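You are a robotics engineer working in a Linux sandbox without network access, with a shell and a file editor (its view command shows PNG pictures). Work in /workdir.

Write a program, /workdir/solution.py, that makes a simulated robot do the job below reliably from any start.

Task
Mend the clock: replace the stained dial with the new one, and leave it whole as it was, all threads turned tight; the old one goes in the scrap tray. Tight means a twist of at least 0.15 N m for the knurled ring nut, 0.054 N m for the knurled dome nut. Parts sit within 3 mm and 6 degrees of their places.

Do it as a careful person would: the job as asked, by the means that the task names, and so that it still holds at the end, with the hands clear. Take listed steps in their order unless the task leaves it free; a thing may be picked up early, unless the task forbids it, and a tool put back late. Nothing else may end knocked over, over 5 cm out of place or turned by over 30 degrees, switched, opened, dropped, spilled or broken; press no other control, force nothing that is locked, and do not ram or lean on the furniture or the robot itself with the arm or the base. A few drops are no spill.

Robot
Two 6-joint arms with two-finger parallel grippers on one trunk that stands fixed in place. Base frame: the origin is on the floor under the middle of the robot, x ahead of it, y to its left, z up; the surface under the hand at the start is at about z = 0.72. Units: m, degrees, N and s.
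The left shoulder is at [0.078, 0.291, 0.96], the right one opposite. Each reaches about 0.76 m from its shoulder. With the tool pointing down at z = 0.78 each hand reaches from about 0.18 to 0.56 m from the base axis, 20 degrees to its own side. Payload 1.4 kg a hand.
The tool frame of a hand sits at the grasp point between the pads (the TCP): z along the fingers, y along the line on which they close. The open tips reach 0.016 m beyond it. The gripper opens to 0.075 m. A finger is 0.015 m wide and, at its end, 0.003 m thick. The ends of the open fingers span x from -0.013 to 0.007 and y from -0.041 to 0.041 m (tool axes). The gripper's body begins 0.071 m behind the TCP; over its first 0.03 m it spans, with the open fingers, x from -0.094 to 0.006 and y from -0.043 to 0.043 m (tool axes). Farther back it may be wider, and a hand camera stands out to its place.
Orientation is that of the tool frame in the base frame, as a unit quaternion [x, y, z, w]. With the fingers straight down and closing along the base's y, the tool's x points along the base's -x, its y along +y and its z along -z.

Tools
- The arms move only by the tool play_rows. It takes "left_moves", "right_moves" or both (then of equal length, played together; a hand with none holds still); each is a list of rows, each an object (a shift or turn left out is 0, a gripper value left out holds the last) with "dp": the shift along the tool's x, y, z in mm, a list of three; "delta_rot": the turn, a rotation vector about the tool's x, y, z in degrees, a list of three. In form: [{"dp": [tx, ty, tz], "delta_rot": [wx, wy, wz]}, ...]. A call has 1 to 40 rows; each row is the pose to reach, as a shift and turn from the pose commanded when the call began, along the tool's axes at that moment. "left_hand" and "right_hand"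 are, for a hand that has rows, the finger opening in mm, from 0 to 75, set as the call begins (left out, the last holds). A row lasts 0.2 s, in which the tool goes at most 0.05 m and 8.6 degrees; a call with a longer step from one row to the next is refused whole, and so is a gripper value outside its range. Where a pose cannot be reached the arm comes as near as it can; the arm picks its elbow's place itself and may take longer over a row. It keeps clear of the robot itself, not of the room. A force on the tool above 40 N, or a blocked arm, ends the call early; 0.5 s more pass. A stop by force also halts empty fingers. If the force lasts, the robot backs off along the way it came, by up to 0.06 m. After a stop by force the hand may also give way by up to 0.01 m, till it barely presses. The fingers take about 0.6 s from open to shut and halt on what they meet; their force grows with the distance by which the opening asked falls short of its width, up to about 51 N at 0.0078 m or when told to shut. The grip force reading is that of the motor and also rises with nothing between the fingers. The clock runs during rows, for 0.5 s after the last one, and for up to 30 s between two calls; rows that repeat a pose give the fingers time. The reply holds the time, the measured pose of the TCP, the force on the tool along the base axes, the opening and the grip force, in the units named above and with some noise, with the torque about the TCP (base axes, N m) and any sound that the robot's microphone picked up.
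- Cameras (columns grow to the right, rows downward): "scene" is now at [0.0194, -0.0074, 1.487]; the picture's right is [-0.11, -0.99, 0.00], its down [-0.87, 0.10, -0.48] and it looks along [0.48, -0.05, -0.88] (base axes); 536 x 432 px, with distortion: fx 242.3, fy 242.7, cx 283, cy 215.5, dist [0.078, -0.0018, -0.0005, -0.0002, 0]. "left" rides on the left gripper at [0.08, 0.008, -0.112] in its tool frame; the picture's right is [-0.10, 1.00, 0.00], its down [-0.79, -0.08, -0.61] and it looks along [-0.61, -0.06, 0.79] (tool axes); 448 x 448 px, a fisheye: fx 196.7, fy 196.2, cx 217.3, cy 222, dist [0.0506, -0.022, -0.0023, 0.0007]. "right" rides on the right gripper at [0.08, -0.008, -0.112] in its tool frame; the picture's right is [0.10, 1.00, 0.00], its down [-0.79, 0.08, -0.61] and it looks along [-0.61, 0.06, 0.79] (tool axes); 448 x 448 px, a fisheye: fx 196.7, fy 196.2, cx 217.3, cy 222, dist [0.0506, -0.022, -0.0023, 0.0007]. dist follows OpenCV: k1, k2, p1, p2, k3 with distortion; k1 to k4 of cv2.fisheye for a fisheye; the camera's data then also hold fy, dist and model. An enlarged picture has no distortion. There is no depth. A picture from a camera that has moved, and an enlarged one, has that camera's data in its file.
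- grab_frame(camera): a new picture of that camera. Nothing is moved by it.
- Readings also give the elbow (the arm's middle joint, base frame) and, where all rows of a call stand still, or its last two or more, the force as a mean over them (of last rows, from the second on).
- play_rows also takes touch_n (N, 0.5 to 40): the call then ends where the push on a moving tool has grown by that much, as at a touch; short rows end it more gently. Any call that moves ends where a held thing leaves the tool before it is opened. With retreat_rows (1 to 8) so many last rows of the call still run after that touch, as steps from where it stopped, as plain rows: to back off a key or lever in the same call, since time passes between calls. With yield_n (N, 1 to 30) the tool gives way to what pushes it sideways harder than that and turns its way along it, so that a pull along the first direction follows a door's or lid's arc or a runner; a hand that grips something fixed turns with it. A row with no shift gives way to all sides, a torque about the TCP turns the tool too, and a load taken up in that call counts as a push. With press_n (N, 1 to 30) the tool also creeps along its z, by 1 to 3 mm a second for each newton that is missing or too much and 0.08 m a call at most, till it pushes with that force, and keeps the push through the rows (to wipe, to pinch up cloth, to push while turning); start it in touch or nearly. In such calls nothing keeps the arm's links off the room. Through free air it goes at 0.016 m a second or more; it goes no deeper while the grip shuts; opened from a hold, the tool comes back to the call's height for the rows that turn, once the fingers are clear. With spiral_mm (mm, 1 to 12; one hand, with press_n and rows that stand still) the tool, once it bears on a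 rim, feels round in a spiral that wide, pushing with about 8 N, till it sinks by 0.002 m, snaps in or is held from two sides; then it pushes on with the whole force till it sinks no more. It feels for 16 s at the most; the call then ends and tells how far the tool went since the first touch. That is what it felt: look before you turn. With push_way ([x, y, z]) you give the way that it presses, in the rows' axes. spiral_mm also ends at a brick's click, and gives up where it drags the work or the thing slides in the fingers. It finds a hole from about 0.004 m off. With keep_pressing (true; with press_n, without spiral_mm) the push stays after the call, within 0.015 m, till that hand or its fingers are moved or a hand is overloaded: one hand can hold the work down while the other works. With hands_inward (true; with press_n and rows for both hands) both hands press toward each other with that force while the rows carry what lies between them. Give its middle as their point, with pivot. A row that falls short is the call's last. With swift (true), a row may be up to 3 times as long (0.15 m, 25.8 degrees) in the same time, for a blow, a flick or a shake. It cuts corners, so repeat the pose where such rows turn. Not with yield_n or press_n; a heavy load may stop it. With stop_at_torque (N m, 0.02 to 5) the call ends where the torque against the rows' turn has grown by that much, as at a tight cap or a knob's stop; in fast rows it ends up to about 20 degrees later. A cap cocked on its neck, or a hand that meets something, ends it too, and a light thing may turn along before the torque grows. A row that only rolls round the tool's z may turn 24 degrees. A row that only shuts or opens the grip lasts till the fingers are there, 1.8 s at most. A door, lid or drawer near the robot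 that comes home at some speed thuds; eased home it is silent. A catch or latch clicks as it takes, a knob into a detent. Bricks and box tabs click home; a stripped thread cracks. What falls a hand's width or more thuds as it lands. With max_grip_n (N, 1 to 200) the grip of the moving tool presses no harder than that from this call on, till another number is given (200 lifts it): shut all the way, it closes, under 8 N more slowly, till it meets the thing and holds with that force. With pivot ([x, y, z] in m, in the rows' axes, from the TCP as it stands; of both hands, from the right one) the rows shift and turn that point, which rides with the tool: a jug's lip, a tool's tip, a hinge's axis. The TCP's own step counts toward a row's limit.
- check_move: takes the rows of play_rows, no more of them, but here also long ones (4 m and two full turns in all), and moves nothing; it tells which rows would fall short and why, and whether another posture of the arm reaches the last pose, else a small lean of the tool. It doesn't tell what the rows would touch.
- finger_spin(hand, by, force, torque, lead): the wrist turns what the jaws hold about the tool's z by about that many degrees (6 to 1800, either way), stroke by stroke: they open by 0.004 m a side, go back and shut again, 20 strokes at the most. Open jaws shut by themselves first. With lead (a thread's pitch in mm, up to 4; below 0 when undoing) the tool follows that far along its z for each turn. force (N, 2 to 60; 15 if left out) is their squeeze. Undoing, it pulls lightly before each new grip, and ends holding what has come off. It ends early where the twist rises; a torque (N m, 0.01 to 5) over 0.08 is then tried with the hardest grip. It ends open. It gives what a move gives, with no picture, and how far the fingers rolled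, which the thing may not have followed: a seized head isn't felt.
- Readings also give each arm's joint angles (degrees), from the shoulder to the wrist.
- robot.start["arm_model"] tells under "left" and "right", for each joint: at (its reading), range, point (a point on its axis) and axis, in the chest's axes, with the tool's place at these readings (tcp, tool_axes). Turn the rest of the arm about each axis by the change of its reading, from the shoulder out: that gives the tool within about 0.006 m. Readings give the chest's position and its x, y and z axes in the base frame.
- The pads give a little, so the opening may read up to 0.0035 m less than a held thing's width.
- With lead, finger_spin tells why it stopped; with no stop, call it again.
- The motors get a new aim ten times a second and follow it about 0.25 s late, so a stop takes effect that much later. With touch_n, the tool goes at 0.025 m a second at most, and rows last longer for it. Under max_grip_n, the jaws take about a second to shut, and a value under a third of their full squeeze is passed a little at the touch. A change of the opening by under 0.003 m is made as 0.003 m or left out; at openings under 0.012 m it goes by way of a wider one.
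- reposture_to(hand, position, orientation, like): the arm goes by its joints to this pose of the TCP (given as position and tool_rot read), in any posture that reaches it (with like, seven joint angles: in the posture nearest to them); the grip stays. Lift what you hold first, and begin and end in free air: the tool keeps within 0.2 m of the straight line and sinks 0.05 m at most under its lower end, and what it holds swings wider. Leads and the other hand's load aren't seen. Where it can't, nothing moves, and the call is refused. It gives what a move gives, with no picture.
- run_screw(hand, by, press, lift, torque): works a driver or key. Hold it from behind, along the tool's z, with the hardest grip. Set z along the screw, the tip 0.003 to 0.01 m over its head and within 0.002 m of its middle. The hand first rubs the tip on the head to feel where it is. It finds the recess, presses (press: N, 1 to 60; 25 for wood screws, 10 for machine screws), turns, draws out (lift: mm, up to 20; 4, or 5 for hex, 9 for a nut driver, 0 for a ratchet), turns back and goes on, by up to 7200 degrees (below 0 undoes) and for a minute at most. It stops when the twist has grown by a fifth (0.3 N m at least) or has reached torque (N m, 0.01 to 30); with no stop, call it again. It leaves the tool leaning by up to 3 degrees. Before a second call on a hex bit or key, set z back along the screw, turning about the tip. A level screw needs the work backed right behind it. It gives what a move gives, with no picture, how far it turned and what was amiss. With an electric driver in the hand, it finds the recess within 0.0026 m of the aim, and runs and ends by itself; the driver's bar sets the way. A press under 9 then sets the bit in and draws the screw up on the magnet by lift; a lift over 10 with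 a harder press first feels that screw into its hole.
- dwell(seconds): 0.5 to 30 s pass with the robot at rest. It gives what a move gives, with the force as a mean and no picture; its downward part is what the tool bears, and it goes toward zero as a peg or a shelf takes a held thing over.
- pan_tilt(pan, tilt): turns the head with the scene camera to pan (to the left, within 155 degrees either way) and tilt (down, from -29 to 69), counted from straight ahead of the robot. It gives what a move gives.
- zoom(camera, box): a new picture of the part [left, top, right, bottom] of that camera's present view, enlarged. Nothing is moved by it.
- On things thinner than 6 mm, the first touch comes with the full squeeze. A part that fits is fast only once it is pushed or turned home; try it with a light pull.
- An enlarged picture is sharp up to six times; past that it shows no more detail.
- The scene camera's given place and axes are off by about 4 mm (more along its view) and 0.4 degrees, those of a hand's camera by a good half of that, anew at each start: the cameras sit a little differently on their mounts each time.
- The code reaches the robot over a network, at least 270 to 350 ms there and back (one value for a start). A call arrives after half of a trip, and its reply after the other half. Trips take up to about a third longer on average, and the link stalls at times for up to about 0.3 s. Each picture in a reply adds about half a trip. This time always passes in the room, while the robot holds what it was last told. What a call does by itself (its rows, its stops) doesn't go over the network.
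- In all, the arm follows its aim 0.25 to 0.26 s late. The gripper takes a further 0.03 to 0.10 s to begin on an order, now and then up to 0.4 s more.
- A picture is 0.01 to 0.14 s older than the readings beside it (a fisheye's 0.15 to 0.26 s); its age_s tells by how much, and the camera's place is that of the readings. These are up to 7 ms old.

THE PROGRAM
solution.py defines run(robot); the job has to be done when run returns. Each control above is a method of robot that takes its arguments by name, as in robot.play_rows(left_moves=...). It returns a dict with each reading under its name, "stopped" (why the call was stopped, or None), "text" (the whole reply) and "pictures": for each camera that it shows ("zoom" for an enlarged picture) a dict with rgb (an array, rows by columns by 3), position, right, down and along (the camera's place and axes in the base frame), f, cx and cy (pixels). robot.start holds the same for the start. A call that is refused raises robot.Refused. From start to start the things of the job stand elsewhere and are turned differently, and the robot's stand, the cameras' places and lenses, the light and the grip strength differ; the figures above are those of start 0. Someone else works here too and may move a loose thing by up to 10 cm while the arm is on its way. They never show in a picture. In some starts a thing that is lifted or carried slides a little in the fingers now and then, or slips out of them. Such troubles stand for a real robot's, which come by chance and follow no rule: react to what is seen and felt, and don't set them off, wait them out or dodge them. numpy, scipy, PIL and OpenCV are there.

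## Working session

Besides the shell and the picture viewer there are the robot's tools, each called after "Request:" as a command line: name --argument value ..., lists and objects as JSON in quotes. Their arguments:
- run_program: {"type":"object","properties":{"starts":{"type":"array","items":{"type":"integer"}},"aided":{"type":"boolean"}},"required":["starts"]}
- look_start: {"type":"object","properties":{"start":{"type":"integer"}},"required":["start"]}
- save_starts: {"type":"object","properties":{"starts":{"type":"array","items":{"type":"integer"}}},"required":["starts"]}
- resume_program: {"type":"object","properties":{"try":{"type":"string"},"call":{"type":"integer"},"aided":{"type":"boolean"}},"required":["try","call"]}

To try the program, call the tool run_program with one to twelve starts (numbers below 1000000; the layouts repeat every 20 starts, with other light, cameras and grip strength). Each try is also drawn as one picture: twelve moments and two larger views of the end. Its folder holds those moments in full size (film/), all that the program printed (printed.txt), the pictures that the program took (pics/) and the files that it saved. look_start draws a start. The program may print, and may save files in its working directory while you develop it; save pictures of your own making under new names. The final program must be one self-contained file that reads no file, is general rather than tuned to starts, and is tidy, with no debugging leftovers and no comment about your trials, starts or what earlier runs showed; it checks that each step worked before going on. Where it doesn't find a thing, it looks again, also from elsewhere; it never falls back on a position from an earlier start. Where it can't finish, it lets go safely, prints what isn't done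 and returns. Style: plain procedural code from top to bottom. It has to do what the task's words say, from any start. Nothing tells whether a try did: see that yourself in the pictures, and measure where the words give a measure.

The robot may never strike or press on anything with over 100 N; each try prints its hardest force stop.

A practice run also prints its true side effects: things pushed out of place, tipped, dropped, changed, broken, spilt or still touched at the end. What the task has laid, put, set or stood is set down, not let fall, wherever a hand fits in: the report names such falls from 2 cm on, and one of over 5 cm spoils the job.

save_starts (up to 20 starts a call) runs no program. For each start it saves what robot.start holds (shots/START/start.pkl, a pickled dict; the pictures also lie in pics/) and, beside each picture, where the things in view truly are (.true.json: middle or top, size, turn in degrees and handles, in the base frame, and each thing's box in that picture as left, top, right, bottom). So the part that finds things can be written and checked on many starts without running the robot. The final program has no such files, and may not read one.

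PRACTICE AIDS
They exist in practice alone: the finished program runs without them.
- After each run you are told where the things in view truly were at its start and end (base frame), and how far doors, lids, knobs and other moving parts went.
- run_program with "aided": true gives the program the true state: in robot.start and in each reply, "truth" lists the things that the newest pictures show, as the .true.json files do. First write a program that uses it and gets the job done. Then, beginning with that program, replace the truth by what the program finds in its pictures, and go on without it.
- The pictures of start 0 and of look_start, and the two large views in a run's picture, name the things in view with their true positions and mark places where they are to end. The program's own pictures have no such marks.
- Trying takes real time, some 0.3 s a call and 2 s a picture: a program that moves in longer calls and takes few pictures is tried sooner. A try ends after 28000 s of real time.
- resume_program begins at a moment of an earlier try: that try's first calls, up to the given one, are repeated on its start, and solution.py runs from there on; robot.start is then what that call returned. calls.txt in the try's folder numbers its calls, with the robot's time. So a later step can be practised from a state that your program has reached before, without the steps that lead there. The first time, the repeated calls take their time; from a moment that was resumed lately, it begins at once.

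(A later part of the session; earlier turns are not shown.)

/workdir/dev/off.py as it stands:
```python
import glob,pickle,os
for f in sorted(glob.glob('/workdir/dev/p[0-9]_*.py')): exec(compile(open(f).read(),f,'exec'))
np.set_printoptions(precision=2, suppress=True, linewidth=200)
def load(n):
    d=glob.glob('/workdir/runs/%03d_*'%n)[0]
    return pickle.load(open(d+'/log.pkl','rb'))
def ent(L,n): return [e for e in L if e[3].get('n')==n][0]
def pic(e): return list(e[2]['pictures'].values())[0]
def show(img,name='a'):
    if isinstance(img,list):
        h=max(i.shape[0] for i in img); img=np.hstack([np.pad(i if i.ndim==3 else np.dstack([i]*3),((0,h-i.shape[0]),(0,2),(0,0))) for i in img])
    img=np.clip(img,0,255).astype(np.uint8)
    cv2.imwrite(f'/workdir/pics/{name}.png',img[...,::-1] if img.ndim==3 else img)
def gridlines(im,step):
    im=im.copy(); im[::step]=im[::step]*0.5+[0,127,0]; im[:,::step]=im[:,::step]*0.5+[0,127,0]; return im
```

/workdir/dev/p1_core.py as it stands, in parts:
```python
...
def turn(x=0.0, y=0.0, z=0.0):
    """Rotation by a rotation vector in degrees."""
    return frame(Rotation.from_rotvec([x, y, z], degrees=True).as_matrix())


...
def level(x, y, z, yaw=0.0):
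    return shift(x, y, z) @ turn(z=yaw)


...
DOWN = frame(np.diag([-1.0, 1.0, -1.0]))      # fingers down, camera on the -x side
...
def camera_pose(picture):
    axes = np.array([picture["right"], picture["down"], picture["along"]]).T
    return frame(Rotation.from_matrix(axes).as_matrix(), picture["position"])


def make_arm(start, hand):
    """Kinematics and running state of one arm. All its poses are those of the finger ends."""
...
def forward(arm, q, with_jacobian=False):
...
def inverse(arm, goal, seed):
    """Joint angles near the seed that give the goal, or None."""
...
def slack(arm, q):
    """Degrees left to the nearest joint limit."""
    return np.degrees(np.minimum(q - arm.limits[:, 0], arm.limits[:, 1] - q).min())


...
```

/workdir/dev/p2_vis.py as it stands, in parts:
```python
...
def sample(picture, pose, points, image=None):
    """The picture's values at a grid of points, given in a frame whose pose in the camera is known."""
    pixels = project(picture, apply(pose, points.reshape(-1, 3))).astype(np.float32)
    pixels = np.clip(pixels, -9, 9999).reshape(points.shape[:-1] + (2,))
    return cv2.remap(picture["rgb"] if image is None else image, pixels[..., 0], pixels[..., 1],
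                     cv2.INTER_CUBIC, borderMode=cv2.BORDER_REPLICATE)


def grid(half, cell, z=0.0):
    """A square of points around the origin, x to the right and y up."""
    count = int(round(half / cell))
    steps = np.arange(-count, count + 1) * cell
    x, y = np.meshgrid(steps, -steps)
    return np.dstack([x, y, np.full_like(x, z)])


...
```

Request:
run_program --starts '[2,3,5]' --aided true

```text
start 2: the program ran to its end; ended at 136 s after 37 calls; force stops 0; side effects: none; picture: runs/014_start2/film.png
truly, at the start (base frame, m): new dial middle [0.442, 0.132, 0.727], turned 98.0 degrees; knurled ring nut middle [0.42, -0.09, 0.757], turned -90.0 degrees; hour hand middle [0.432, -0.09, 0.765], turned -90.0 degrees; minute hand middle [0.439, -0.09, 0.774], turned -90.0 degrees; knurled dome nut middle [0.42, -0.09, 0.784], turned -90.0 degrees; stained dial middle [0.42, -0.09, 0.757], turned -90.0 degrees; scrap tray top [0.49, -0.35, 0.724], turned -90.0 degrees; onyx clock case middle [0.414, -0.09, 0.752], turned -90.0 degrees; scrap tray middle [0.49, -0.35, 0.734], turned -90.0 degrees; rose attar vial middle [0.41, 0.395, 0.75], turned -78.0 degrees; leaflet middle [0.691, 0.013, 0.853], turned -85.0 degrees; round gem middle [0.42, -0.56, 0.726], turned -90.0 degrees; khus attar vial middle [0.36, 0.475, 0.75], turned -55.0 degrees
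truly, at the end (base frame, m): new dial middle [0.442, 0.132, 0.727], turned 98.0 degrees; knurled ring nut middle [0.42, -0.09, 0.757], turned -90.0 degrees; hour hand middle [0.432, -0.09, 0.765], turned -90.0 degrees; minute hand middle [0.439, -0.09, 0.774], turned -90.0 degrees; knurled dome nut middle [0.42, -0.09, 0.784], turned -90.0 degrees; stained dial middle [0.42, -0.09, 0.757], turned -90.0 degrees; scrap tray top [0.49, -0.35, 0.724], turned -90.0 degrees; onyx clock case middle [0.414, -0.09, 0.752], turned -90.0 degrees; rose attar vial middle [0.41, 0.395, 0.75], turned -78.0 degrees; khus attar vial middle [0.36, 0.475, 0.75], turned -55.0 degrees; leaflet middle [0.691, 0.013, 0.853], turned -85.0 degrees; scrap tray middle [0.49, -0.35, 0.734], turned -90.0 degrees; jasmine attar vial middle [0.49, 0.475, 0.75], turned -110.0 degrees; attar gift stand middle [0.44, 0.655, 0.732], turned -90.0 degrees
-0.01 -0.01]
shake14  rad,tan,z [-2.02  0.49 -2.4 ] q-want [0.09 0.21 0.26 0.02 0.11 0.09]
shake8   rad,tan,z [-0.78  1.07 -1.47] q-want [ 0.17  0.3  -0.14  0.19  0.09  0.11]
shake8   rad,tan,z [-2.36  0.71 -1.19] q-want [ 0.12 -0.06  0.45  0.    0.08 -0.  ]
shake8   rad,tan,z [ 0.12  1.49 -1.59] q-want [ 0.25  0.36 -0.24  0.09  0.13  0.17]
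shake8   rad,tan,z [-1.8  -0.43 -1.6 ] q-want [-0.01 -0.18  0.71 -0.4   0.12 -0.11]
shake8   rad,tan,z [-0.28  0.43 -0.7 ] q-want [ 0.09  0.24 -0.24  0.23  0.1   0.09]
shake    rad,tan,z [-2.35  0.83 -2.88] q-want [ 0.09  0.06  0.64 -0.27  0.    0.09]
down6    rad,tan,z [0.25 0.76 0.51] q-want [ 0.13 -0.1   0.04 -0.05  0.07  0.11]
down14   rad,tan,z [1.52 1.02 1.2 ] q-want [ 0.15 -0.05 -0.24  0.01  0.03  0.18]
up20     rad,tan,z [-1.37  0.62 -2.69] q-want [0.08 0.33 0.11 0.01 0.02 0.09]
shake    rad,tan,z [-1.28 -0.24 -3.3 ] q-want [-0.02  0.41  0.12 -0.07  0.02 -0.12]
down6    rad,tan,z [-1.24  0.29 -0.58] q-want [ 0.08  0.13 -0.05  0.25  0.09 -0.12]
down14   rad,tan,z [0.67 0.65 1.7 ] q-want [ 0.13 -0.02 -0.39  0.35  0.08 -0.03]
up20     rad,tan,z [-1.9   0.31 -2.58] q-want [ 0.07  0.25  0.23  0.01  0.06 -0.13]
shake    rad,tan,z [-1.67  0.67 -2.9 ] q-want [ 0.11  0.22  0.34 -0.15  0.08 -0.01]
down6    rad,tan,z [ 0.2   1.   -0.31] q-want [ 0.18  0.25 -0.36  0.27  0.09 -0.02]
down14   rad,tan,z [1.08 0.94 0.11] q-want [ 0.18  0.32 -0.6   0.34  0.09 -0.02]
up20     rad,tan,z [-1.86  0.95 -3.  ] q-want [ 0.16  0.21  0.4  -0.17  0.09  0.01]
ccw      rad,tan,z [ 0.1  -0.12 -0.6 ] q-want [-0.02  0.3  -0.36  0.27 -0.01  0.18]
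cw       rad,tan,z [-0.27  1.54 -0.09] q-want [ 0.29 -0.05  0.08 -0.02  0.19  0.03]
ccw      rad,tan,z [1.22 0.62 0.6 ] q-want [ 0.07  0.56 -1.09  0.83 -0.    0.37]
cw       rad,tan,z [-0.32  0.93  0.68] q-want [ 0.11 -0.03 -0.12  0.23 -0.02 -0.1 ]
ccw      rad,tan,z [ 2.1   0.04 -0.88] q-want [-0.02  0.52 -0.66  0.14  0.    0.04]
cw       rad,tan,z [0.23 0.32 0.51] q-want [ 0.09  0.23 -0.53  0.47  0.11 -0.4 ]
ccw      rad,tan,z [ 1.66  0.5  -0.19] q-want [ 0.05  0.49 -0.77  0.35  0.02  0.36]
cw       rad,tan,z [-0.18  1.55  0.59] q-want [ 0.2   0.02 -0.18  0.24 -0.01 -0.19]
ccw      rad,tan,z [ 1.39 -1.66  0.21] q-want [-0.25  0.39 -0.71  0.42 -0.02  0.08]
cw       rad,tan,z [ 0.55  1.2  -0.08] q-want [ 0.18  0.26 -0.42  0.26  0.02 -0.26]
ccw      rad,tan,z [ 0.59 -0.51 -0.09] q-want [-0.04  0.31 -0.48  0.24  0.09  0.65]
cw       rad,tan,z [0.83 0.33 0.41] q-want [ 0.07  0.43 -0.83  0.66  0.05 -0.3 ]

start 3: the program crashed; ended at 3 s after 1 calls; force stops 0; side effects: none; picture: runs/014_start3/film.png
truly, at the start (base frame, m): new dial middle [0.397, 0.371, 0.727], turned -177.0 degrees; knurled ring nut middle [0.47, 0.06, 0.757], turned -90.0 degrees; knurled dome nut middle [0.47, 0.06, 0.784], turned -90.0 degrees; stained dial middle [0.47, 0.06, 0.757], turned -90.0 degrees; scrap tray top [0.54, -0.2, 0.724], turned -90.0 degrees; onyx clock case middle [0.464, 0.06, 0.752], turned -90.0 degrees; scrap tray middle [0.54, -0.2, 0.734], turned -90.0 degrees; round gem middle [0.47, -0.41, 0.726], turned -90.0 degrees; rose attar vial middle [0.46, 0.545, 0.75], turned -78.0 degrees; drop gem middle [0.398, -0.479, 0.726], turned 60.0 degrees
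truly, at the end (base frame, m): new dial middle [0.397, 0.371, 0.727], turned -177.0 degrees; knurled ring nut middle [0.47, 0.06, 0.757], turned -90.0 degrees; hour hand middle [0.482, 0.06, 0.765], turned -90.0 degrees; minute hand middle [0.489, 0.06, 0.774], turned -90.0 degrees; knurled dome nut middle [0.47, 0.06, 0.784], turned -90.0 degrees; stained dial middle [0.47, 0.06, 0.757], turned -90.0 degrees; scrap tray top [0.54, -0.2, 0.724], turned -90.0 degrees; drop gem middle [0.398, -0.479, 0.726], turned 60.0 degrees; round gem middle [0.47, -0.41, 0.726], turned -90.0 degrees; onyx clock case middle [0.464, 0.06, 0.752], turned -90.0 degrees; small round gem middle [0.47, -0.48, 0.726], turned -90.0 degrees; square gem middle [0.54, -0.48, 0.726], turned -110.0 degrees; scrap tray middle [0.54, -0.2, 0.734], turned -90.0 degrees; rose attar vial middle [0.46, 0.545, 0.75], turned -78.0 degrees
Traceback (most recent call last):
  File "solution.py", line 487, in run
    try: main(robot)
         ~~~~^^^^^^^
  File "solution.py", line 518, in main
    move(A,hub(0.15)); move(A,hub(0.07),tremble=14); err(A,'first')
    ~~~~^^^^^^^^^^^^^
  File "solution.py", line 209, in move
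    return play(arm, line(arm, goals, step, spin), gap, **options)
                     ~~~~^^^^^^^^^^^^^^^^^^^^^^^^
  File "solution.py", line 202, in line
    raise Trouble("a pose is beyond the %s arm's reach" % arm.name)
<run_path>.Trouble: a pose is beyond the left arm's reach

start 5: the program ran to its end; ended at 139 s after 37 calls; force stops 0; side effects: none; picture: runs/014_start5/film.png
truly, at the start (base frame, m): new dial middle [0.357, 0.1, 0.727], turned 129.0 degrees; knurled ring nut middle [0.32, -0.09, 0.757], turned -90.0 degrees; hour hand middle [0.332, -0.09, 0.765], turned -90.0 degrees; minute hand middle [0.339, -0.09, 0.774], turned -90.0 degrees; knurled dome nut middle [0.32, -0.09, 0.784], turned -90.0 degrees; stained dial middle [0.32, -0.09, 0.757], turned -90.0 degrees; scrap tray top [0.39, -0.35, 0.724], turned -90.0 degrees; onyx clock case middle [0.314, -0.09, 0.752], turned -90.0 degrees; scrap tray middle [0.39, -0.35, 0.734], turned -90.0 degrees; leaflet middle [0.628, -0.188, 0.853], turned -87.0 degrees; round gem middle [0.32, -0.56, 0.726], turned -90.0 degrees; rose attar vial middle [0.31, 0.395, 0.75], turned -78.0 degrees; small round gem middle [0.32, -0.63, 0.726], turned -90.0 degrees; drop gem middle [0.248, -0.629, 0.726], turned 60.0 degrees; square gem middle [0.39, -0.63, 0.726], turned -110.0 degrees
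truly, at the end (base frame, m): new dial middle [0.357, 0.1, 0.727], turned 129.0 degrees; knurled ring nut middle [0.32, -0.09, 0.757], turned -90.0 degrees; hour hand middle [0.332, -0.09, 0.765], turned -90.0 degrees; minute hand middle [0.339, -0.09, 0.774], turned -90.0 degrees; knurled dome nut middle [0.32, -0.09, 0.784], turned -90.0 degrees; stained dial middle [0.32, -0.09, 0.757], turned -90.0 degrees; scrap tray top [0.39, -0.35, 0.724], turned -90.0 degrees; onyx clock case middle [0.314, -0.09, 0.752], turned -90.0 degrees; rose attar vial middle [0.31, 0.395, 0.75], turned -78.0 degrees; khus attar vial middle [0.26, 0.475, 0.75], turned -55.0 degrees; jasmine attar vial middle [0.39, 0.475, 0.75], turned -110.0 degrees; scrap tray middle [0.39, -0.35, 0.734], turned -90.0 degrees; leaflet middle [0.628, -0.188, 0.853], turned -87.0 degrees; attar gift stand middle [0.34, 0.655, 0.732], turned -90.0 degrees
-0.    0.04]
shake14  rad,tan,z [-0.95  0.57 -0.88] q-want [0.1  0.15 0.03 0.09 0.04 0.03]
shake8   rad,tan,z [ 0.44  0.08 -0.5 ] q-want [ 0.13  0.24 -0.25  0.12  0.2   0.04]
shake8   rad,tan,z [-1.39  1.62 -0.79] q-want [0.26 0.15 0.03 0.22 0.07 0.29]
shake8   rad,tan,z [-1.19  0.91 -0.41] q-want [ 0.17 -0.01  0.15  0.05  0.05 -0.02]
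shake8   rad,tan,z [-0.24  0.82 -0.11] q-want [ 0.14  0.11 -0.12  0.17  0.01  0.04]
shake8   rad,tan,z [-0.87  0.6  -0.31] q-want [ 0.11  0.11 -0.06  0.23  0.06  0.14]
shake    rad,tan,z [-2.62 -0.06 -1.12] q-want [ 0.01  0.02  0.31  0.13  0.1  -0.04]
down6    rad,tan,z [-0.44 -0.1  -0.51] q-want [ 0.04  0.1  -0.01  0.05  0.11 -0.03]
down14   rad,tan,z [ 0.54 -0.   -0.01] q-want [ 0.07  0.22 -0.33  0.23  0.11 -0.05]
up20     rad,tan,z [-1.61 -0.33 -1.01] q-want [-0.03  0.05  0.22  0.02  0.07 -0.04]
shake    rad,tan,z [-1.36 -0.53 -0.51] q-want [-0.04 -0.04  0.21  0.01  0.1  -0.15]
down6    rad,tan,z [-0.13 -0.24 -0.7 ] q-want [ 0.04  0.22 -0.15  0.1   0.11 -0.16]
down14   rad,tan,z [ 0.1  -0.01 -0.04] q-want [ 0.06  0.25 -0.36  0.35  0.1  -0.09]
up20     rad,tan,z [-1.14  0.35 -1.04] q-want [ 0.09 -0.01  0.29 -0.16  0.05 -0.15]
shake    rad,tan,z [-2.12 -0.16 -1.32] q-want [-0.06 -0.12  0.55 -0.23  0.01  0.05]
down6    rad,tan,z [-1.28  0.28 -2.01] q-want [ 0.07  0.47 -0.13  0.23  0.08  0.05]
down14   rad,tan,z [ 0.3  -0.17 -1.49] q-want [ 0.02  0.46 -0.31  0.13  0.1   0.04]
up20     rad,tan,z [-1.75  0.25 -1.12] q-want [ 0.02 -0.08  0.42 -0.17  0.01  0.04]
ccw      rad,tan,z [1.65 0.34 1.76] q-want [-0.02 -0.26 -0.11 -0.11 -0.07  0.16]
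cw       rad,tan,z [1.26 0.13 1.99] q-want [ 0.05 -0.34 -0.03 -0.09  0.01 -0.19]
ccw      rad,tan,z [2.21 1.28 1.98] q-want [ 0.22 -0.14 -0.3  -0.03  0.1   0.34]
cw       rad,tan,z [ 1.76 -0.88  2.25] q-want [-0.08 -0.28 -0.2  -0.03  0.07 -0.38]
ccw      rad,tan,z [1.14 0.72 1.4 ] q-want [ 0.09 -0.29  0.05 -0.22 -0.01  0.24]
cw       rad,tan,z [ 1.33 -0.49  0.37] q-want [-0.06  0.04 -0.14 -0.17 -0.   -0.37]
ccw      rad,tan,z [1.51 0.3  1.21] q-want [ 0.03 -0.28  0.09 -0.36  0.03  0.21]
cw       rad,tan,z [ 1.57 -0.17  1.33] q-want [ 0.02  0.04 -0.4   0.18  0.02 -0.27]
ccw      rad,tan,z [ 1.2  -0.3   1.81] q-want [-0.13 -0.36  0.03 -0.13 -0.09  0.02]
cw       rad,tan,z [1.8  0.14 0.81] q-want [ 0.1   0.02 -0.25 -0.11  0.08 -0.34]
ccw      rad,tan,z [1.37 0.9  1.78] q-want [ 0.1  -0.32 -0.01 -0.22 -0.04  0.55]
cw       rad,tan,z [ 1.39 -0.32  1.8 ] q-want [-0.04 -0.01 -0.45  0.3  -0.02 -0.38]
```

```bash
cd /workdir; for d in runs/014* runs/015* runs/016*; do echo $d; cat $d/printed.txt; done
```

```text
runs/014_start2
first    rad,tan,z [-0.87  0.68  0.41] q-want [ 0.1  -0.05  0.02  0.19 -0.   -0.11]
shake14  rad,tan,z [-1.31  0.03 -2.  ] q-want [ 0.    0.1   0.33 -0.18 -0.   -0.11]
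shake14  rad,tan,z [-1.56 -0.34 -1.9 ] q-want [-0.    0.1   0.31 -0.11  0.1  -0.11]
shake14  rad,tan,z [ 0.02 -0.89 -1.6 ] q-want [-0.07  0.24 -0.05 -0.09  0.07 -0.2 ]
shake14  rad,tan,z [-0.94  0.75 -0.89] q-want [ 0.09  0.15 -0.02  0.15 -0.01 -0.01]
shake14  rad,tan,z [-2.02  0.49 -2.4 ] q-want [0.09 0.21 0.26 0.02 0.11 0.09]
shake8   rad,tan,z [-0.78  1.07 -1.47] q-want [ 0.17  0.3  -0.14  0.19  0.09  0.11]
shake8   rad,tan,z [-2.36  0.71 -1.19] q-want [ 0.12 -0.06  0.45  0.    0.08 -0.  ]
shake8   rad,tan,z [ 0.12  1.49 -1.59] q-want [ 0.25  0.36 -0.24  0.09  0.13  0.17]
shake8   rad,tan,z [-1.8  -0.43 -1.6 ] q-want [-0.01 -0.18  0.71 -0.4   0.12 -0.11]
shake8   rad,tan,z [-0.28  0.43 -0.7 ] q-want [ 0.09  0.24 -0.24  0.23  0.1   0.09]
shake    rad,tan,z [-2.35  0.83 -2.88] q-want [ 0.09  0.06  0.64 -0.27  0.    0.09]
down6    rad,tan,z [0.25 0.76 0.51] q-want [ 0.13 -0.1   0.04 -0.05  0.07  0.11]
down14   rad,tan,z [1.52 1.02 1.2 ] q-want [ 0.15 -0.05 -0.24  0.01  0.03  0.18]
up20     rad,tan,z [-1.37  0.62 -2.69] q-want [0.08 0.33 0.11 0.01 0.02 0.09]
shake    rad,tan,z [-1.28 -0.24 -3.3 ] q-want [-0.02  0.41  0.12 -0.07  0.02 -0.12]
down6    rad,tan,z [-1.24  0.29 -0.58] q-want [ 0.08  0.13 -0.05  0.25  0.09 -0.12]
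down14   rad,tan,z [0.67 0.65 1.7 ] q-want [ 0.13 -0.02 -0.39  0.35  0.08 -0.03]
up20     rad,tan,z [-1.9   0.31 -2.58] q-want [ 0.07  0.25  0.23  0.01  0.06 -0.13]
shake    rad,tan,z [-1.67  0.67 -2.9 ] q-want [ 0.11  0.22  0.34 -0.15  0.08 -0.01]
down6    rad,tan,z [ 0.2   1.   -0.31] q-want [ 0.18  0.25 -0.36  0.27  0.09 -0.02]
down14   rad,tan,z [1.08 0.94 0.11] q-want [ 0.18  0.32 -0.6   0.34  0.09 -0.02]
up20     rad,tan,z [-1.86  0.95 -3.  ] q-want [ 0.16  0.21  0.4  -0.17  0.09  0.01]
ccw      rad,tan,z [ 0.1  -0.12 -0.6 ] q-want [-0.02  0.3  -0.36  0.27 -0.01  0.18]
cw       rad,tan,z [-0.27  1.54 -0.09] q-want [ 0.29 -0.05  0.08 -0.02  0.19  0.03]
ccw      rad,tan,z [1.22 0.62 0.6 ] q-want [ 0.07  0.56 -1.09  0.83 -0.    0.37]
cw       rad,tan,z [-0.32  0.93  0.68] q-want [ 0.11 -0.03 -0.12  0.23 -0.02 -0.1 ]
ccw      rad,tan,z [ 2.1   0.04 -0.88] q-want [-0.02  0.52 -0.66  0.14  0.    0.04]
cw       rad,tan,z [0.23 0.32 0.51] q-want [ 0.09  0.23 -0.53  0.47  0.11 -0.4 ]
ccw      rad,tan,z [ 1.66  0.5  -0.19] q-want [ 0.05  0.49 -0.77  0.35  0.02  0.36]
cw       rad,tan,z [-0.18  1.55  0.59] q-want [ 0.2   0.02 -0.18  0.24 -0.01 -0.19]
ccw      rad,tan,z [ 1.39 -1.66  0.21] q-want [-0.25  0.39 -0.71  0.42 -0.02  0.08]
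cw       rad,tan,z [ 0.55  1.2  -0.08] q-want [ 0.18  0.26 -0.42  0.26  0.02 -0.26]
ccw      rad,tan,z [ 0.59 -0.51 -0.09] q-want [-0.04  0.31 -0.48  0.24  0.09  0.65]
cw       rad,tan,z [0.83 0.33 0.41] q-want [ 0.07  0.43 -0.83  0.66  0.05 -0.3 ]
runs/014_start3
Traceback (most recent call last):
  File "solution.py", line 487, in run
    try: main(robot)
         ~~~~^^^^^^^
  File "solution.py", line 518, in main
    move(A,hub(0.15)); move(A,hub(0.07),tremble=14); err(A,'first')
    ~~~~^^^^^^^^^^^^^
  File "solution.py", line 209, in move
    return play(arm, line(arm, goals, step, spin), gap, **options)
                     ~~~~^^^^^^^^^^^^^^^^^^^^^^^^
  File "solution.py", line 202, in line
    raise Trouble("a pose is beyond the %s arm's reach" % arm.name)
<run_path>.Trouble: a pose is beyond the left arm's reach
runs/014_start5
first    rad,tan,z [-0.44  0.6  -0.11] q-want [ 0.07  0.    0.05  0.04 -0.04  0.06]
shake14  rad,tan,z [-0.33  0.57  0.02] q-want [ 0.16  0.15 -0.22  0.33  0.17  0.25]
shake14  rad,tan,z [-0.35  0.58 -1.28] q-want [ 0.15  0.25 -0.05  0.01  0.11  0.04]
shake14  rad,tan,z [-1.3   0.58 -1.11] q-want [ 0.08  0.23 -0.    0.17 -0.02 -0.05]
shake14  rad,tan,z [-1.38  0.32 -0.09] q-want [ 0.03 -0.06  0.15  0.13 -0.    0.04]
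shake14  rad,tan,z [-0.95  0.57 -0.88] q-want [0.1  0.15 0.03 0.09 0.04 0.03]
shake8   rad,tan,z [ 0.44  0.08 -0.5 ] q-want [ 0.13  0.24 -0.25  0.12  0.2   0.04]
shake8   rad,tan,z [-1.39  1.62 -0.79] q-want [0.26 0.15 0.03 0.22 0.07 0.29]
shake8   rad,tan,z [-1.19  0.91 -0.41] q-want [ 0.17 -0.01  0.15  0.05  0.05 -0.02]
shake8   rad,tan,z [-0.24  0.82 -0.11] q-want [ 0.14  0.11 -0.12  0.17  0.01  0.04]
shake8   rad,tan,z [-0.87  0.6  -0.31] q-want [ 0.11  0.11 -0.06  0.23  0.06  0.14]
shake    rad,tan,z [-2.62 -0.06 -1.12] q-want [ 0.01  0.02  0.31  0.13  0.1  -0.04]
down6    rad,tan,z [-0.44 -0.1  -0.51] q-want [ 0.04  0.1  -0.01  0.05  0.11 -0.03]
down14   rad,tan,z [ 0.54 -0.   -0.01] q-want [ 0.07  0.22 -0.33  0.23  0.11 -0.05]
up20     rad,tan,z [-1.61 -0.33 -1.01] q-want [-0.03  0.05  0.22  0.02  0.07 -0.04]
shake    rad,tan,z [-1.36 -0.53 -0.51] q-want [-0.04 -0.04  0.21  0.01  0.1  -0.15]
down6    rad,tan,z [-0.13 -0.24 -0.7 ] q-want [ 0.04  0.22 -0.15  0.1   0.11 -0.16]
down14   rad,tan,z [ 0.1  -0.01 -0.04] q-want [ 0.06  0.25 -0.36  0.35  0.1  -0.09]
up20     rad,tan,z [-1.14  0.35 -1.04] q-want [ 0.09 -0.01  0.29 -0.16  0.05 -0.15]
shake    rad,tan,z [-2.12 -0.16 -1.32] q-want [-0.06 -0.12  0.55 -0.23  0.01  0.05]
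down6    rad,tan,z [-1.28  0.28 -2.01] q-want [ 0.07  0.47 -0.13  0.23  0.08  0.05]
down14   rad,tan,z [ 0.3  -0.17 -1.49] q-want [ 0.02  0.46 -0.31  0.13  0.1   0.04]
up20     rad,tan,z [-1.75  0.25 -1.12] q-want [ 0.02 -0.08  0.42 -0.17  0.01  0.04]
ccw      rad,tan,z [1.65 0.34 1.76] q-want [-0.02 -0.26 -0.11 -0.11 -0.07  0.16]
cw       rad,tan,z [1.26 0.13 1.99] q-want [ 0.05 -0.34 -0.03 -0.09  0.01 -0.19]
ccw      rad,tan,z [2.21 1.28 1.98] q-want [ 0.22 -0.14 -0.3  -0.03  0.1   0.34]
cw       rad,tan,z [ 1.76 -0.88  2.25] q-want [-0.08 -0.28 -0.2  -0.03  0.07 -0.38]
ccw      rad,tan,z [1.14 0.72 1.4 ] q-want [ 0.09 -0.29  0.05 -0.22 -0.01  0.24]
cw       rad,tan,z [ 1.33 -0.49  0.37] q-want [-0.06  0.04 -0.14 -0.17 -0.   -0.37]
ccw      rad,tan,z [1.51 0.3  1.21] q-want [ 0.03 -0.28  0.09 -0.36  0.03  0.21]
cw       rad,tan,z [ 1.57 -0.17  1.33] q-want [ 0.02  0.04 -0.4   0.18  0.02 -0.27]
ccw      rad,tan,z [ 1.2  -0.3   1.81] q-want [-0.13 -0.36  0.03 -0.13 -0.09  0.02]
cw       rad,tan,z [1.8  0.14 0.81] q-want [ 0.1   0.02 -0.25 -0.11  0.08 -0.34]
ccw      rad,tan,z [1.37 0.9  1.78] q-want [ 0.1  -0.32 -0.01 -0.22 -0.04  0.55]
cw       rad,tan,z [ 1.39 -0.32  1.8 ] q-want [-0.04 -0.01 -0.45  0.3  -0.02 -0.38]
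runs/015*
runs/016*cat: 'runs/015*/printed.txt': No such file or directory
cat: 'runs/016*/printed.txt': No such file or directory
```

```bash
cd /workdir/dev; sed -i 's/^FRICTION = np.radians(\[.*\])  /FRICTION = np.radians([0.2, 0.8, 0.55, 0.42, 0.27, 0.45])   /' p1_core.py; grep -n FRICTION p1_core.py | head -2; cat > a5.py <<'EOF'
from off import *
st=pickle.load(open('/workdir/shots/3/start.pkl','rb'))
A=make_arm(st,'left'); print(np.degrees(A.limits), np.degrees(A.q), forward(A,A.q)[:3,3])
for z in (0.72,0.76,0.80,0.85,0.90,0.95,1.0,1.05):
    ok=[]
    for r in np.arange(0.1,0.62,0.01):
        q=inverse(A,level(0.06+r-0.044,0.3,z)@DOWN,np.radians([0,50,70,60,90,0]))
        if q is not None and slack(A,q)>4: ok.append(r)
    print(z,min(ok),max(ok))
for s in range(20):
    st=pickle.load(open('/workdir/shots/%d/start.pkl'%s,'rb'))
    print(s,st['left_position'],st['right_position'],st['head pan, tilt'])
EOF
python3 a5.py; python3 - <<'EOF'
import cv2,numpy as np,pickle
ims=[]
for s in range(20):
    st=pickle.load(open('/workdir/shots/%d/start.pkl'%s,'rb'))
    im=st['pictures']['scene']['rgb'][40:330,60:480].copy(); cv2.putText(im,str(s),(4,20),0,0.7,(0,255,0),2); ims.append(im)
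cv2.imwrite('/workdir/pics/a.png',np.vstack([np.hstack(ims[i:i+4]) for i in range(0,20,4)])[...,::-1])
EOF
```

```text
14:FRICTION = np.radians([0.2, 0.8, 0.55, 0.42, 0.27, 0.45])    # how far a moving joint trails its command
175:        aims.append(q + arm.lean * FRICTION)
[[-148.  173.]
 [ -88.  118.]
 [   2.  175.]
 [ -88.   88.]
 [   2.  178.]
 [-118.  118.]] [13.04  8.86 96.24 74.42 90.38 13.02] [0.32 0.23 0.96]
0.72 0.13 0.5299999999999998
0.76 0.11 0.5299999999999998
0.8 0.1 0.5199999999999998
0.85 0.1 0.4999999999999998
0.9 0.1 0.46999999999999986
0.95 0.12 0.4199999999999998
1.0 0.24999999999999992 0.2899999999999999Traceback (most recent call last):
  File "/workdir/dev/a5.py", line 9, in <module>
    print(z,min(ok),max(ok))
            ~~~^^^^
ValueError: min() iterable argument is empty
```

View /workdir/pics/a.png

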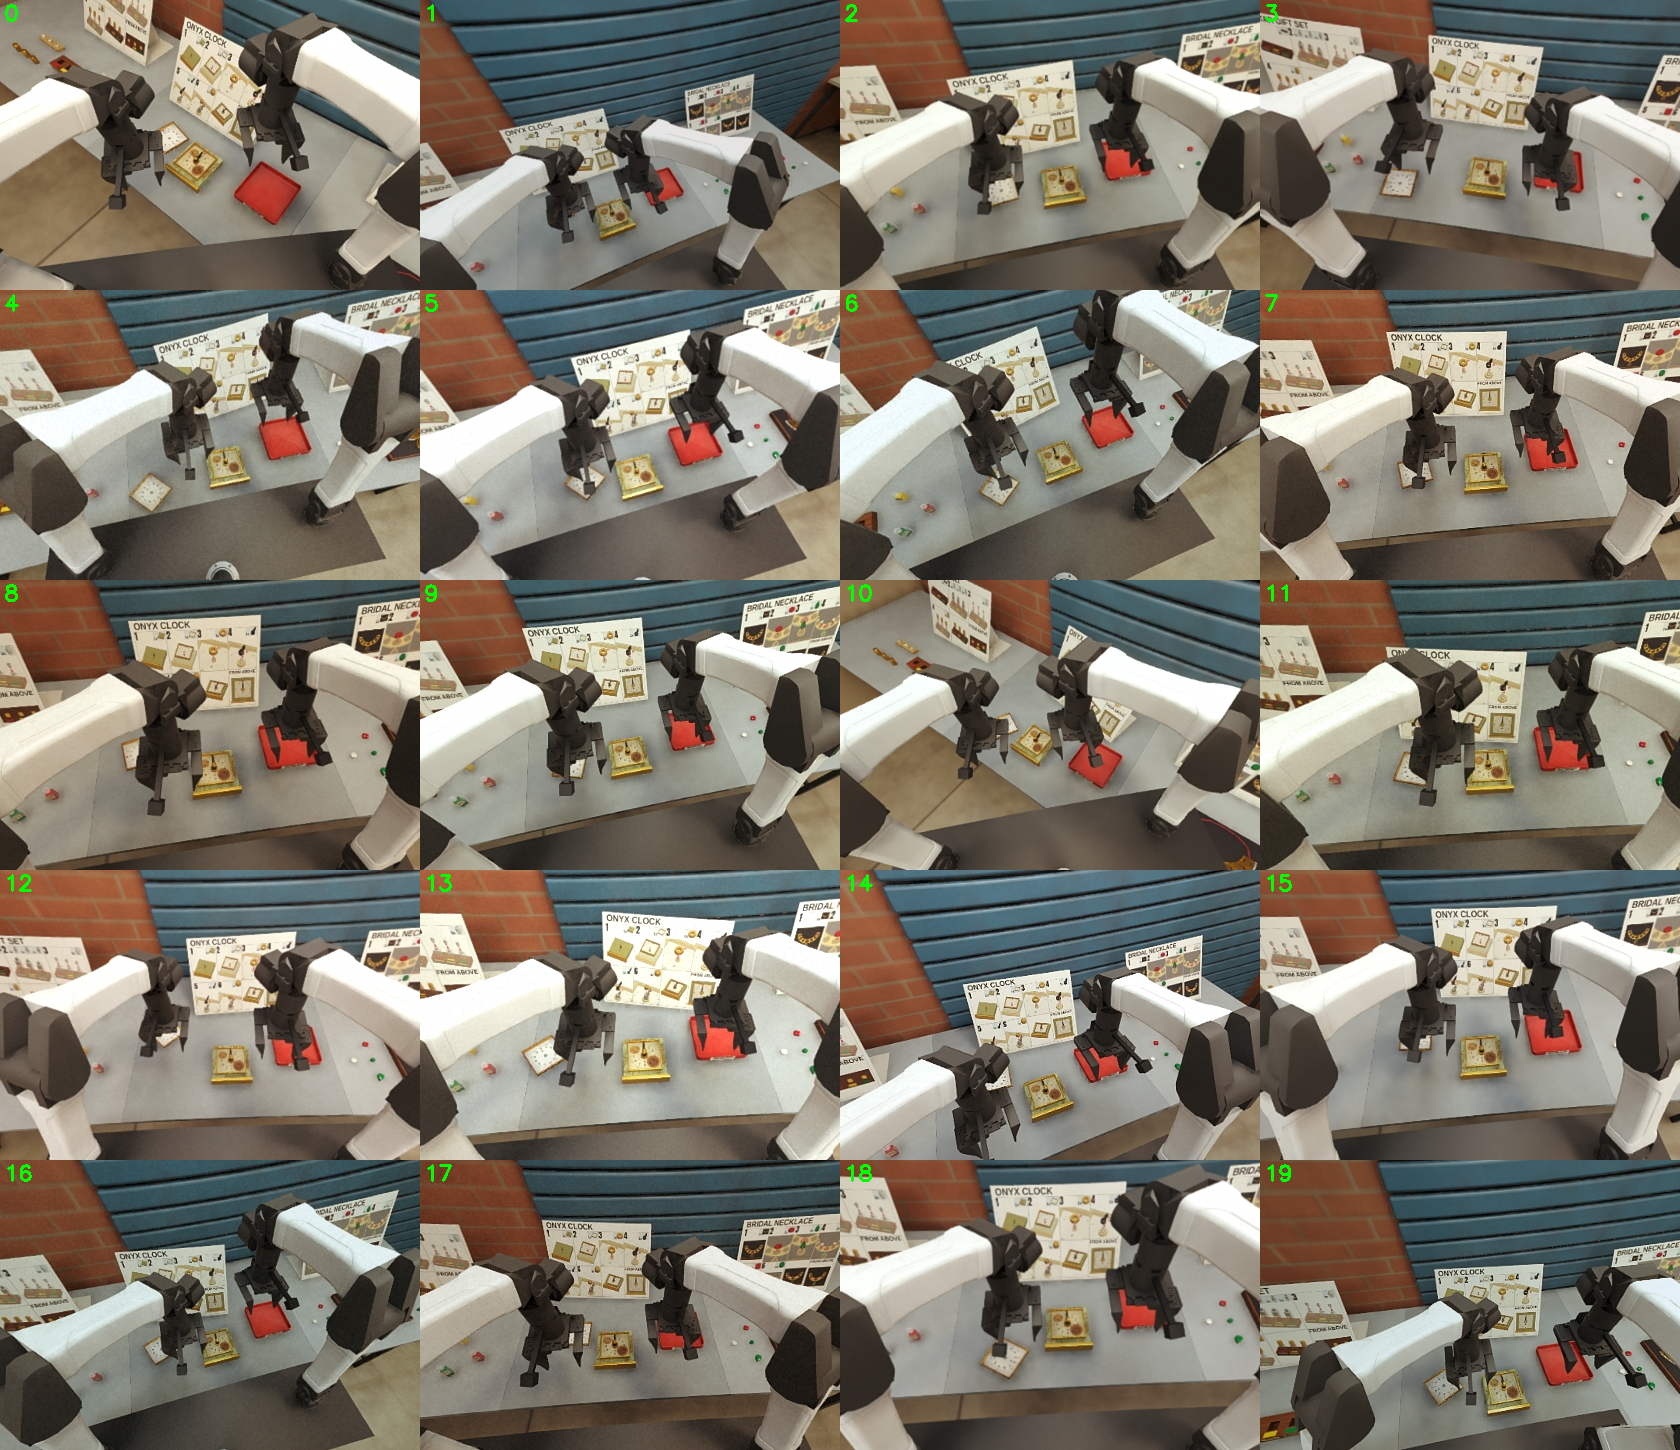

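```bash
cd /workdir/dev; cat > a5.py <<'EOF'
from off import *
st=pickle.load(open('/workdir/shots/3/start.pkl','rb'))
A=make_arm(st,'left')
for z in (0.725,0.76,0.78,0.80,0.82,0.85):
  for tilt in (0,3,6):
    out=[]
    for r in np.arange(0.50,0.60,0.01):
        q=inverse(A,level(0.06+r-0.044,0.3,z)@turn(y=-tilt)@DOWN,np.radians([0,70,110,70,90,0]))
        out.append('  -  ' if q is None else '%3.0f/%2.0f'%(np.degrees(q[2]),np.degrees(q[3])))
    print(z,tilt,' '.join(out))
for s in range(0,20,3):
    st=pickle.load(open('/workdir/shots/%d/start.pkl'%s,'rb'))
    print(s,st['left_position'],st['right_position'],st['head pan, tilt'],st['pictures']['scene']['position'],st['chest position'])
import glob
for d in glob.glob('/workdir/runs/01[012]_*'):
    L=pickle.load(open(d+'/log.pkl','rb')); print(d,[np.degrees(a.error) for a in L[-1][3]['arms'].values()])
EOF
python3 a5.py
```

```text
0.725 0  56/57  49/60  41/65  30/71   -     -     -     -     -     -  
0.725 3  64/51  58/53  52/57  44/60  34/65   -     -     -     -     -  
0.725 6  70/44  66/47  60/49  54/52  47/56  38/61  23/68   -     -     -  
0.76 0  54/62  47/66  39/70  24/77   -     -     -     -     -     -  
0.76 3  62/56  56/58  50/62  42/66  30/71   -     -     -     -     -  
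0.76 6  69/50  64/52  58/55  52/58  45/61  35/66   -     -     -     -  
0.78 0  53/65  45/69  36/74   -     -     -     -     -     -     -  
0.78 3  60/59  55/62  48/65  39/69  26/76   -     -     -     -     -  
0.78 6  67/53  62/55  57/58  50/61  42/65  31/70   -     -     -     -  
0.8 0  50/69  42/73  31/78   -     -     -     -     -     -     -  
0.8 3  58/62  52/65  45/69  35/73   -     -     -     -     -     -  
0.8 6  65/56  60/59  54/61  47/65  39/69  25/76   -     -     -     -  
0.82 0  47/73  38/77  24/84   -     -     -     -     -     -     -  
0.82 3  56/66  49/69  41/73  30/79   -     -     -     -     -     -  
0.82 6  63/60  58/62  51/65  44/69  34/74   -     -     -     -     -  
0.85 0  40/80  28/86   -     -     -     -     -     -     -     -  
0.85 3  50/72  43/76  32/81   -     -     -     -     -     -     -  
0.85 6  58/66  52/68  45/72  36/76  16/86   -     -     -     -     -  
0 [0.2949, 0.1537, 0.9755] [0.2992, -0.1467, 1.0237] [-6.4, 61.3] [ 0.02 -0.01  1.49] [0.0001, 0.0, 0.9599]
3 [0.3231, 0.2302, 0.9741] [0.3171, -0.1008, 0.9463] [8.7, 59.4] [0.02 0.01 1.49] [0.0001, 0.0001, 0.9598]
6 [0.2727, 0.0285, 0.9922] [0.3002, -0.2559, 1.0264] [-22.0, 64.5] [ 0.01 -0.02  1.48] [0.0001, -0.0001, 0.96]
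9 [0.2623, 0.079, 0.9815] [0.3384, -0.2006, 0.9457] [-12.1, 61.7] [ 0.02 -0.01  1.49] [0.0001, -0.0003, 0.96]
12 [0.3655, 0.146, 0.9464] [0.2997, -0.1452, 1.0039] [-1.8, 57.8] [ 0.02 -0.    1.49] [-0.0, 0.0001, 0.9601]
15 [0.3259, 0.0796, 0.947] [0.3585, -0.1644, 0.9462] [-4.7, 59.9] [ 0.02 -0.01  1.49] [0.0001, 0.0001, 0.9601]
18 [0.3199, 0.0911, 0.9465] [0.2899, -0.1649, 1.0231] [-3.1, 60.8] [ 0.02 -0.    1.49] [0.0002, -0.0, 0.96]
/workdir/runs/010_start5 [array([0., 0., 0., 0., 0., 0.]), array([ 0.26, -0.83,  1.02, -1.44,  0.18, -2.45])]
/workdir/runs/012_start2 [array([0., 0., 0., 0., 0., 0.]), array([-0.62,  2.27, -3.55,  3.63,  0.87,  0.21])]
/workdir/runs/010_start2 [array([0., 0., 0., 0., 0., 0.]), array([-0.59,  2.01, -3.68,  4.26,  0.83,  0.1 ])]
/workdir/runs/010_start3 [array([0., 0., 0., 0., 0., 0.]), array([0., 0., 0., 0., 0., 0.])]
/workdir/runs/011_start2 [array([0., 0., 0., 0., 0., 0.]), array([-0.41,  2.45, -3.67,  3.98,  0.78,  0.12])]
```

```bash
cd /workdir/dev; cat > a6.py <<'EOF'
from off import *
import json
ims=[];gs=[]
for s in (0,2,4,13,14,19):
    st=pickle.load(open('/workdir/shots/%d/start.pkl'%s,'rb')); p=st['pictures']['scene']
    pose=inv(camera_pose(p))@level(0.42,0,0.745,-90)
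    im=sample(p,pose,grid(0.5,0.003))[50:-60]
    f=im.astype(np.float32); g=(np.minimum(f[...,0],f[...,1])-f[...,2])/(f.sum(2)/3+20)
    ims.append(im); gs.append(np.dstack([g*300+60]*3))
show(np.vstack([np.hstack(ims[:3]),np.hstack(gs[:3]),np.hstack(ims[3:]),np.hstack(gs[3:])]))
print({k:v for k,v in p.items() if k!='rgb'})
seen={}
for s in (0,10):
  for f in glob.glob('/workdir/shots/%d/pics/*.true.json'%s):
    for t in json.load(open(f))['things']:
        if 'centre' in t: seen[s,t['name'],tuple(t['centre'])]=(t['size'],t['yaw'])
for k,v in seen.items():
    if v[0][2]>0.05: print(k,v)
EOF
python3 a6.py
```

```text
{'position': array([ 0.03, -0.01,  1.5 ]), 'right': array([-0.17, -0.98,  0.  ]), 'down': array([-0.79,  0.14, -0.59]), 'along': array([ 0.58, -0.1 , -0.81]), 'f': 214.8, 'cx': 283.0, 'cy': 215.5, 'fy': 215.1, 'dist': array([ 0.08, -0.  , -0.  , -0.  ,  0.  ]), 'model': 'radial', 'age_s': 0.042}
(0, 'onyx clock case', (0.477, 0.032, 0.752)) ([0.152, 0.152, 0.064], -135.0)
(10, 'onyx clock case', (0.477, 0.032, 0.752)) ([0.152, 0.152, 0.064], -135.0)
```

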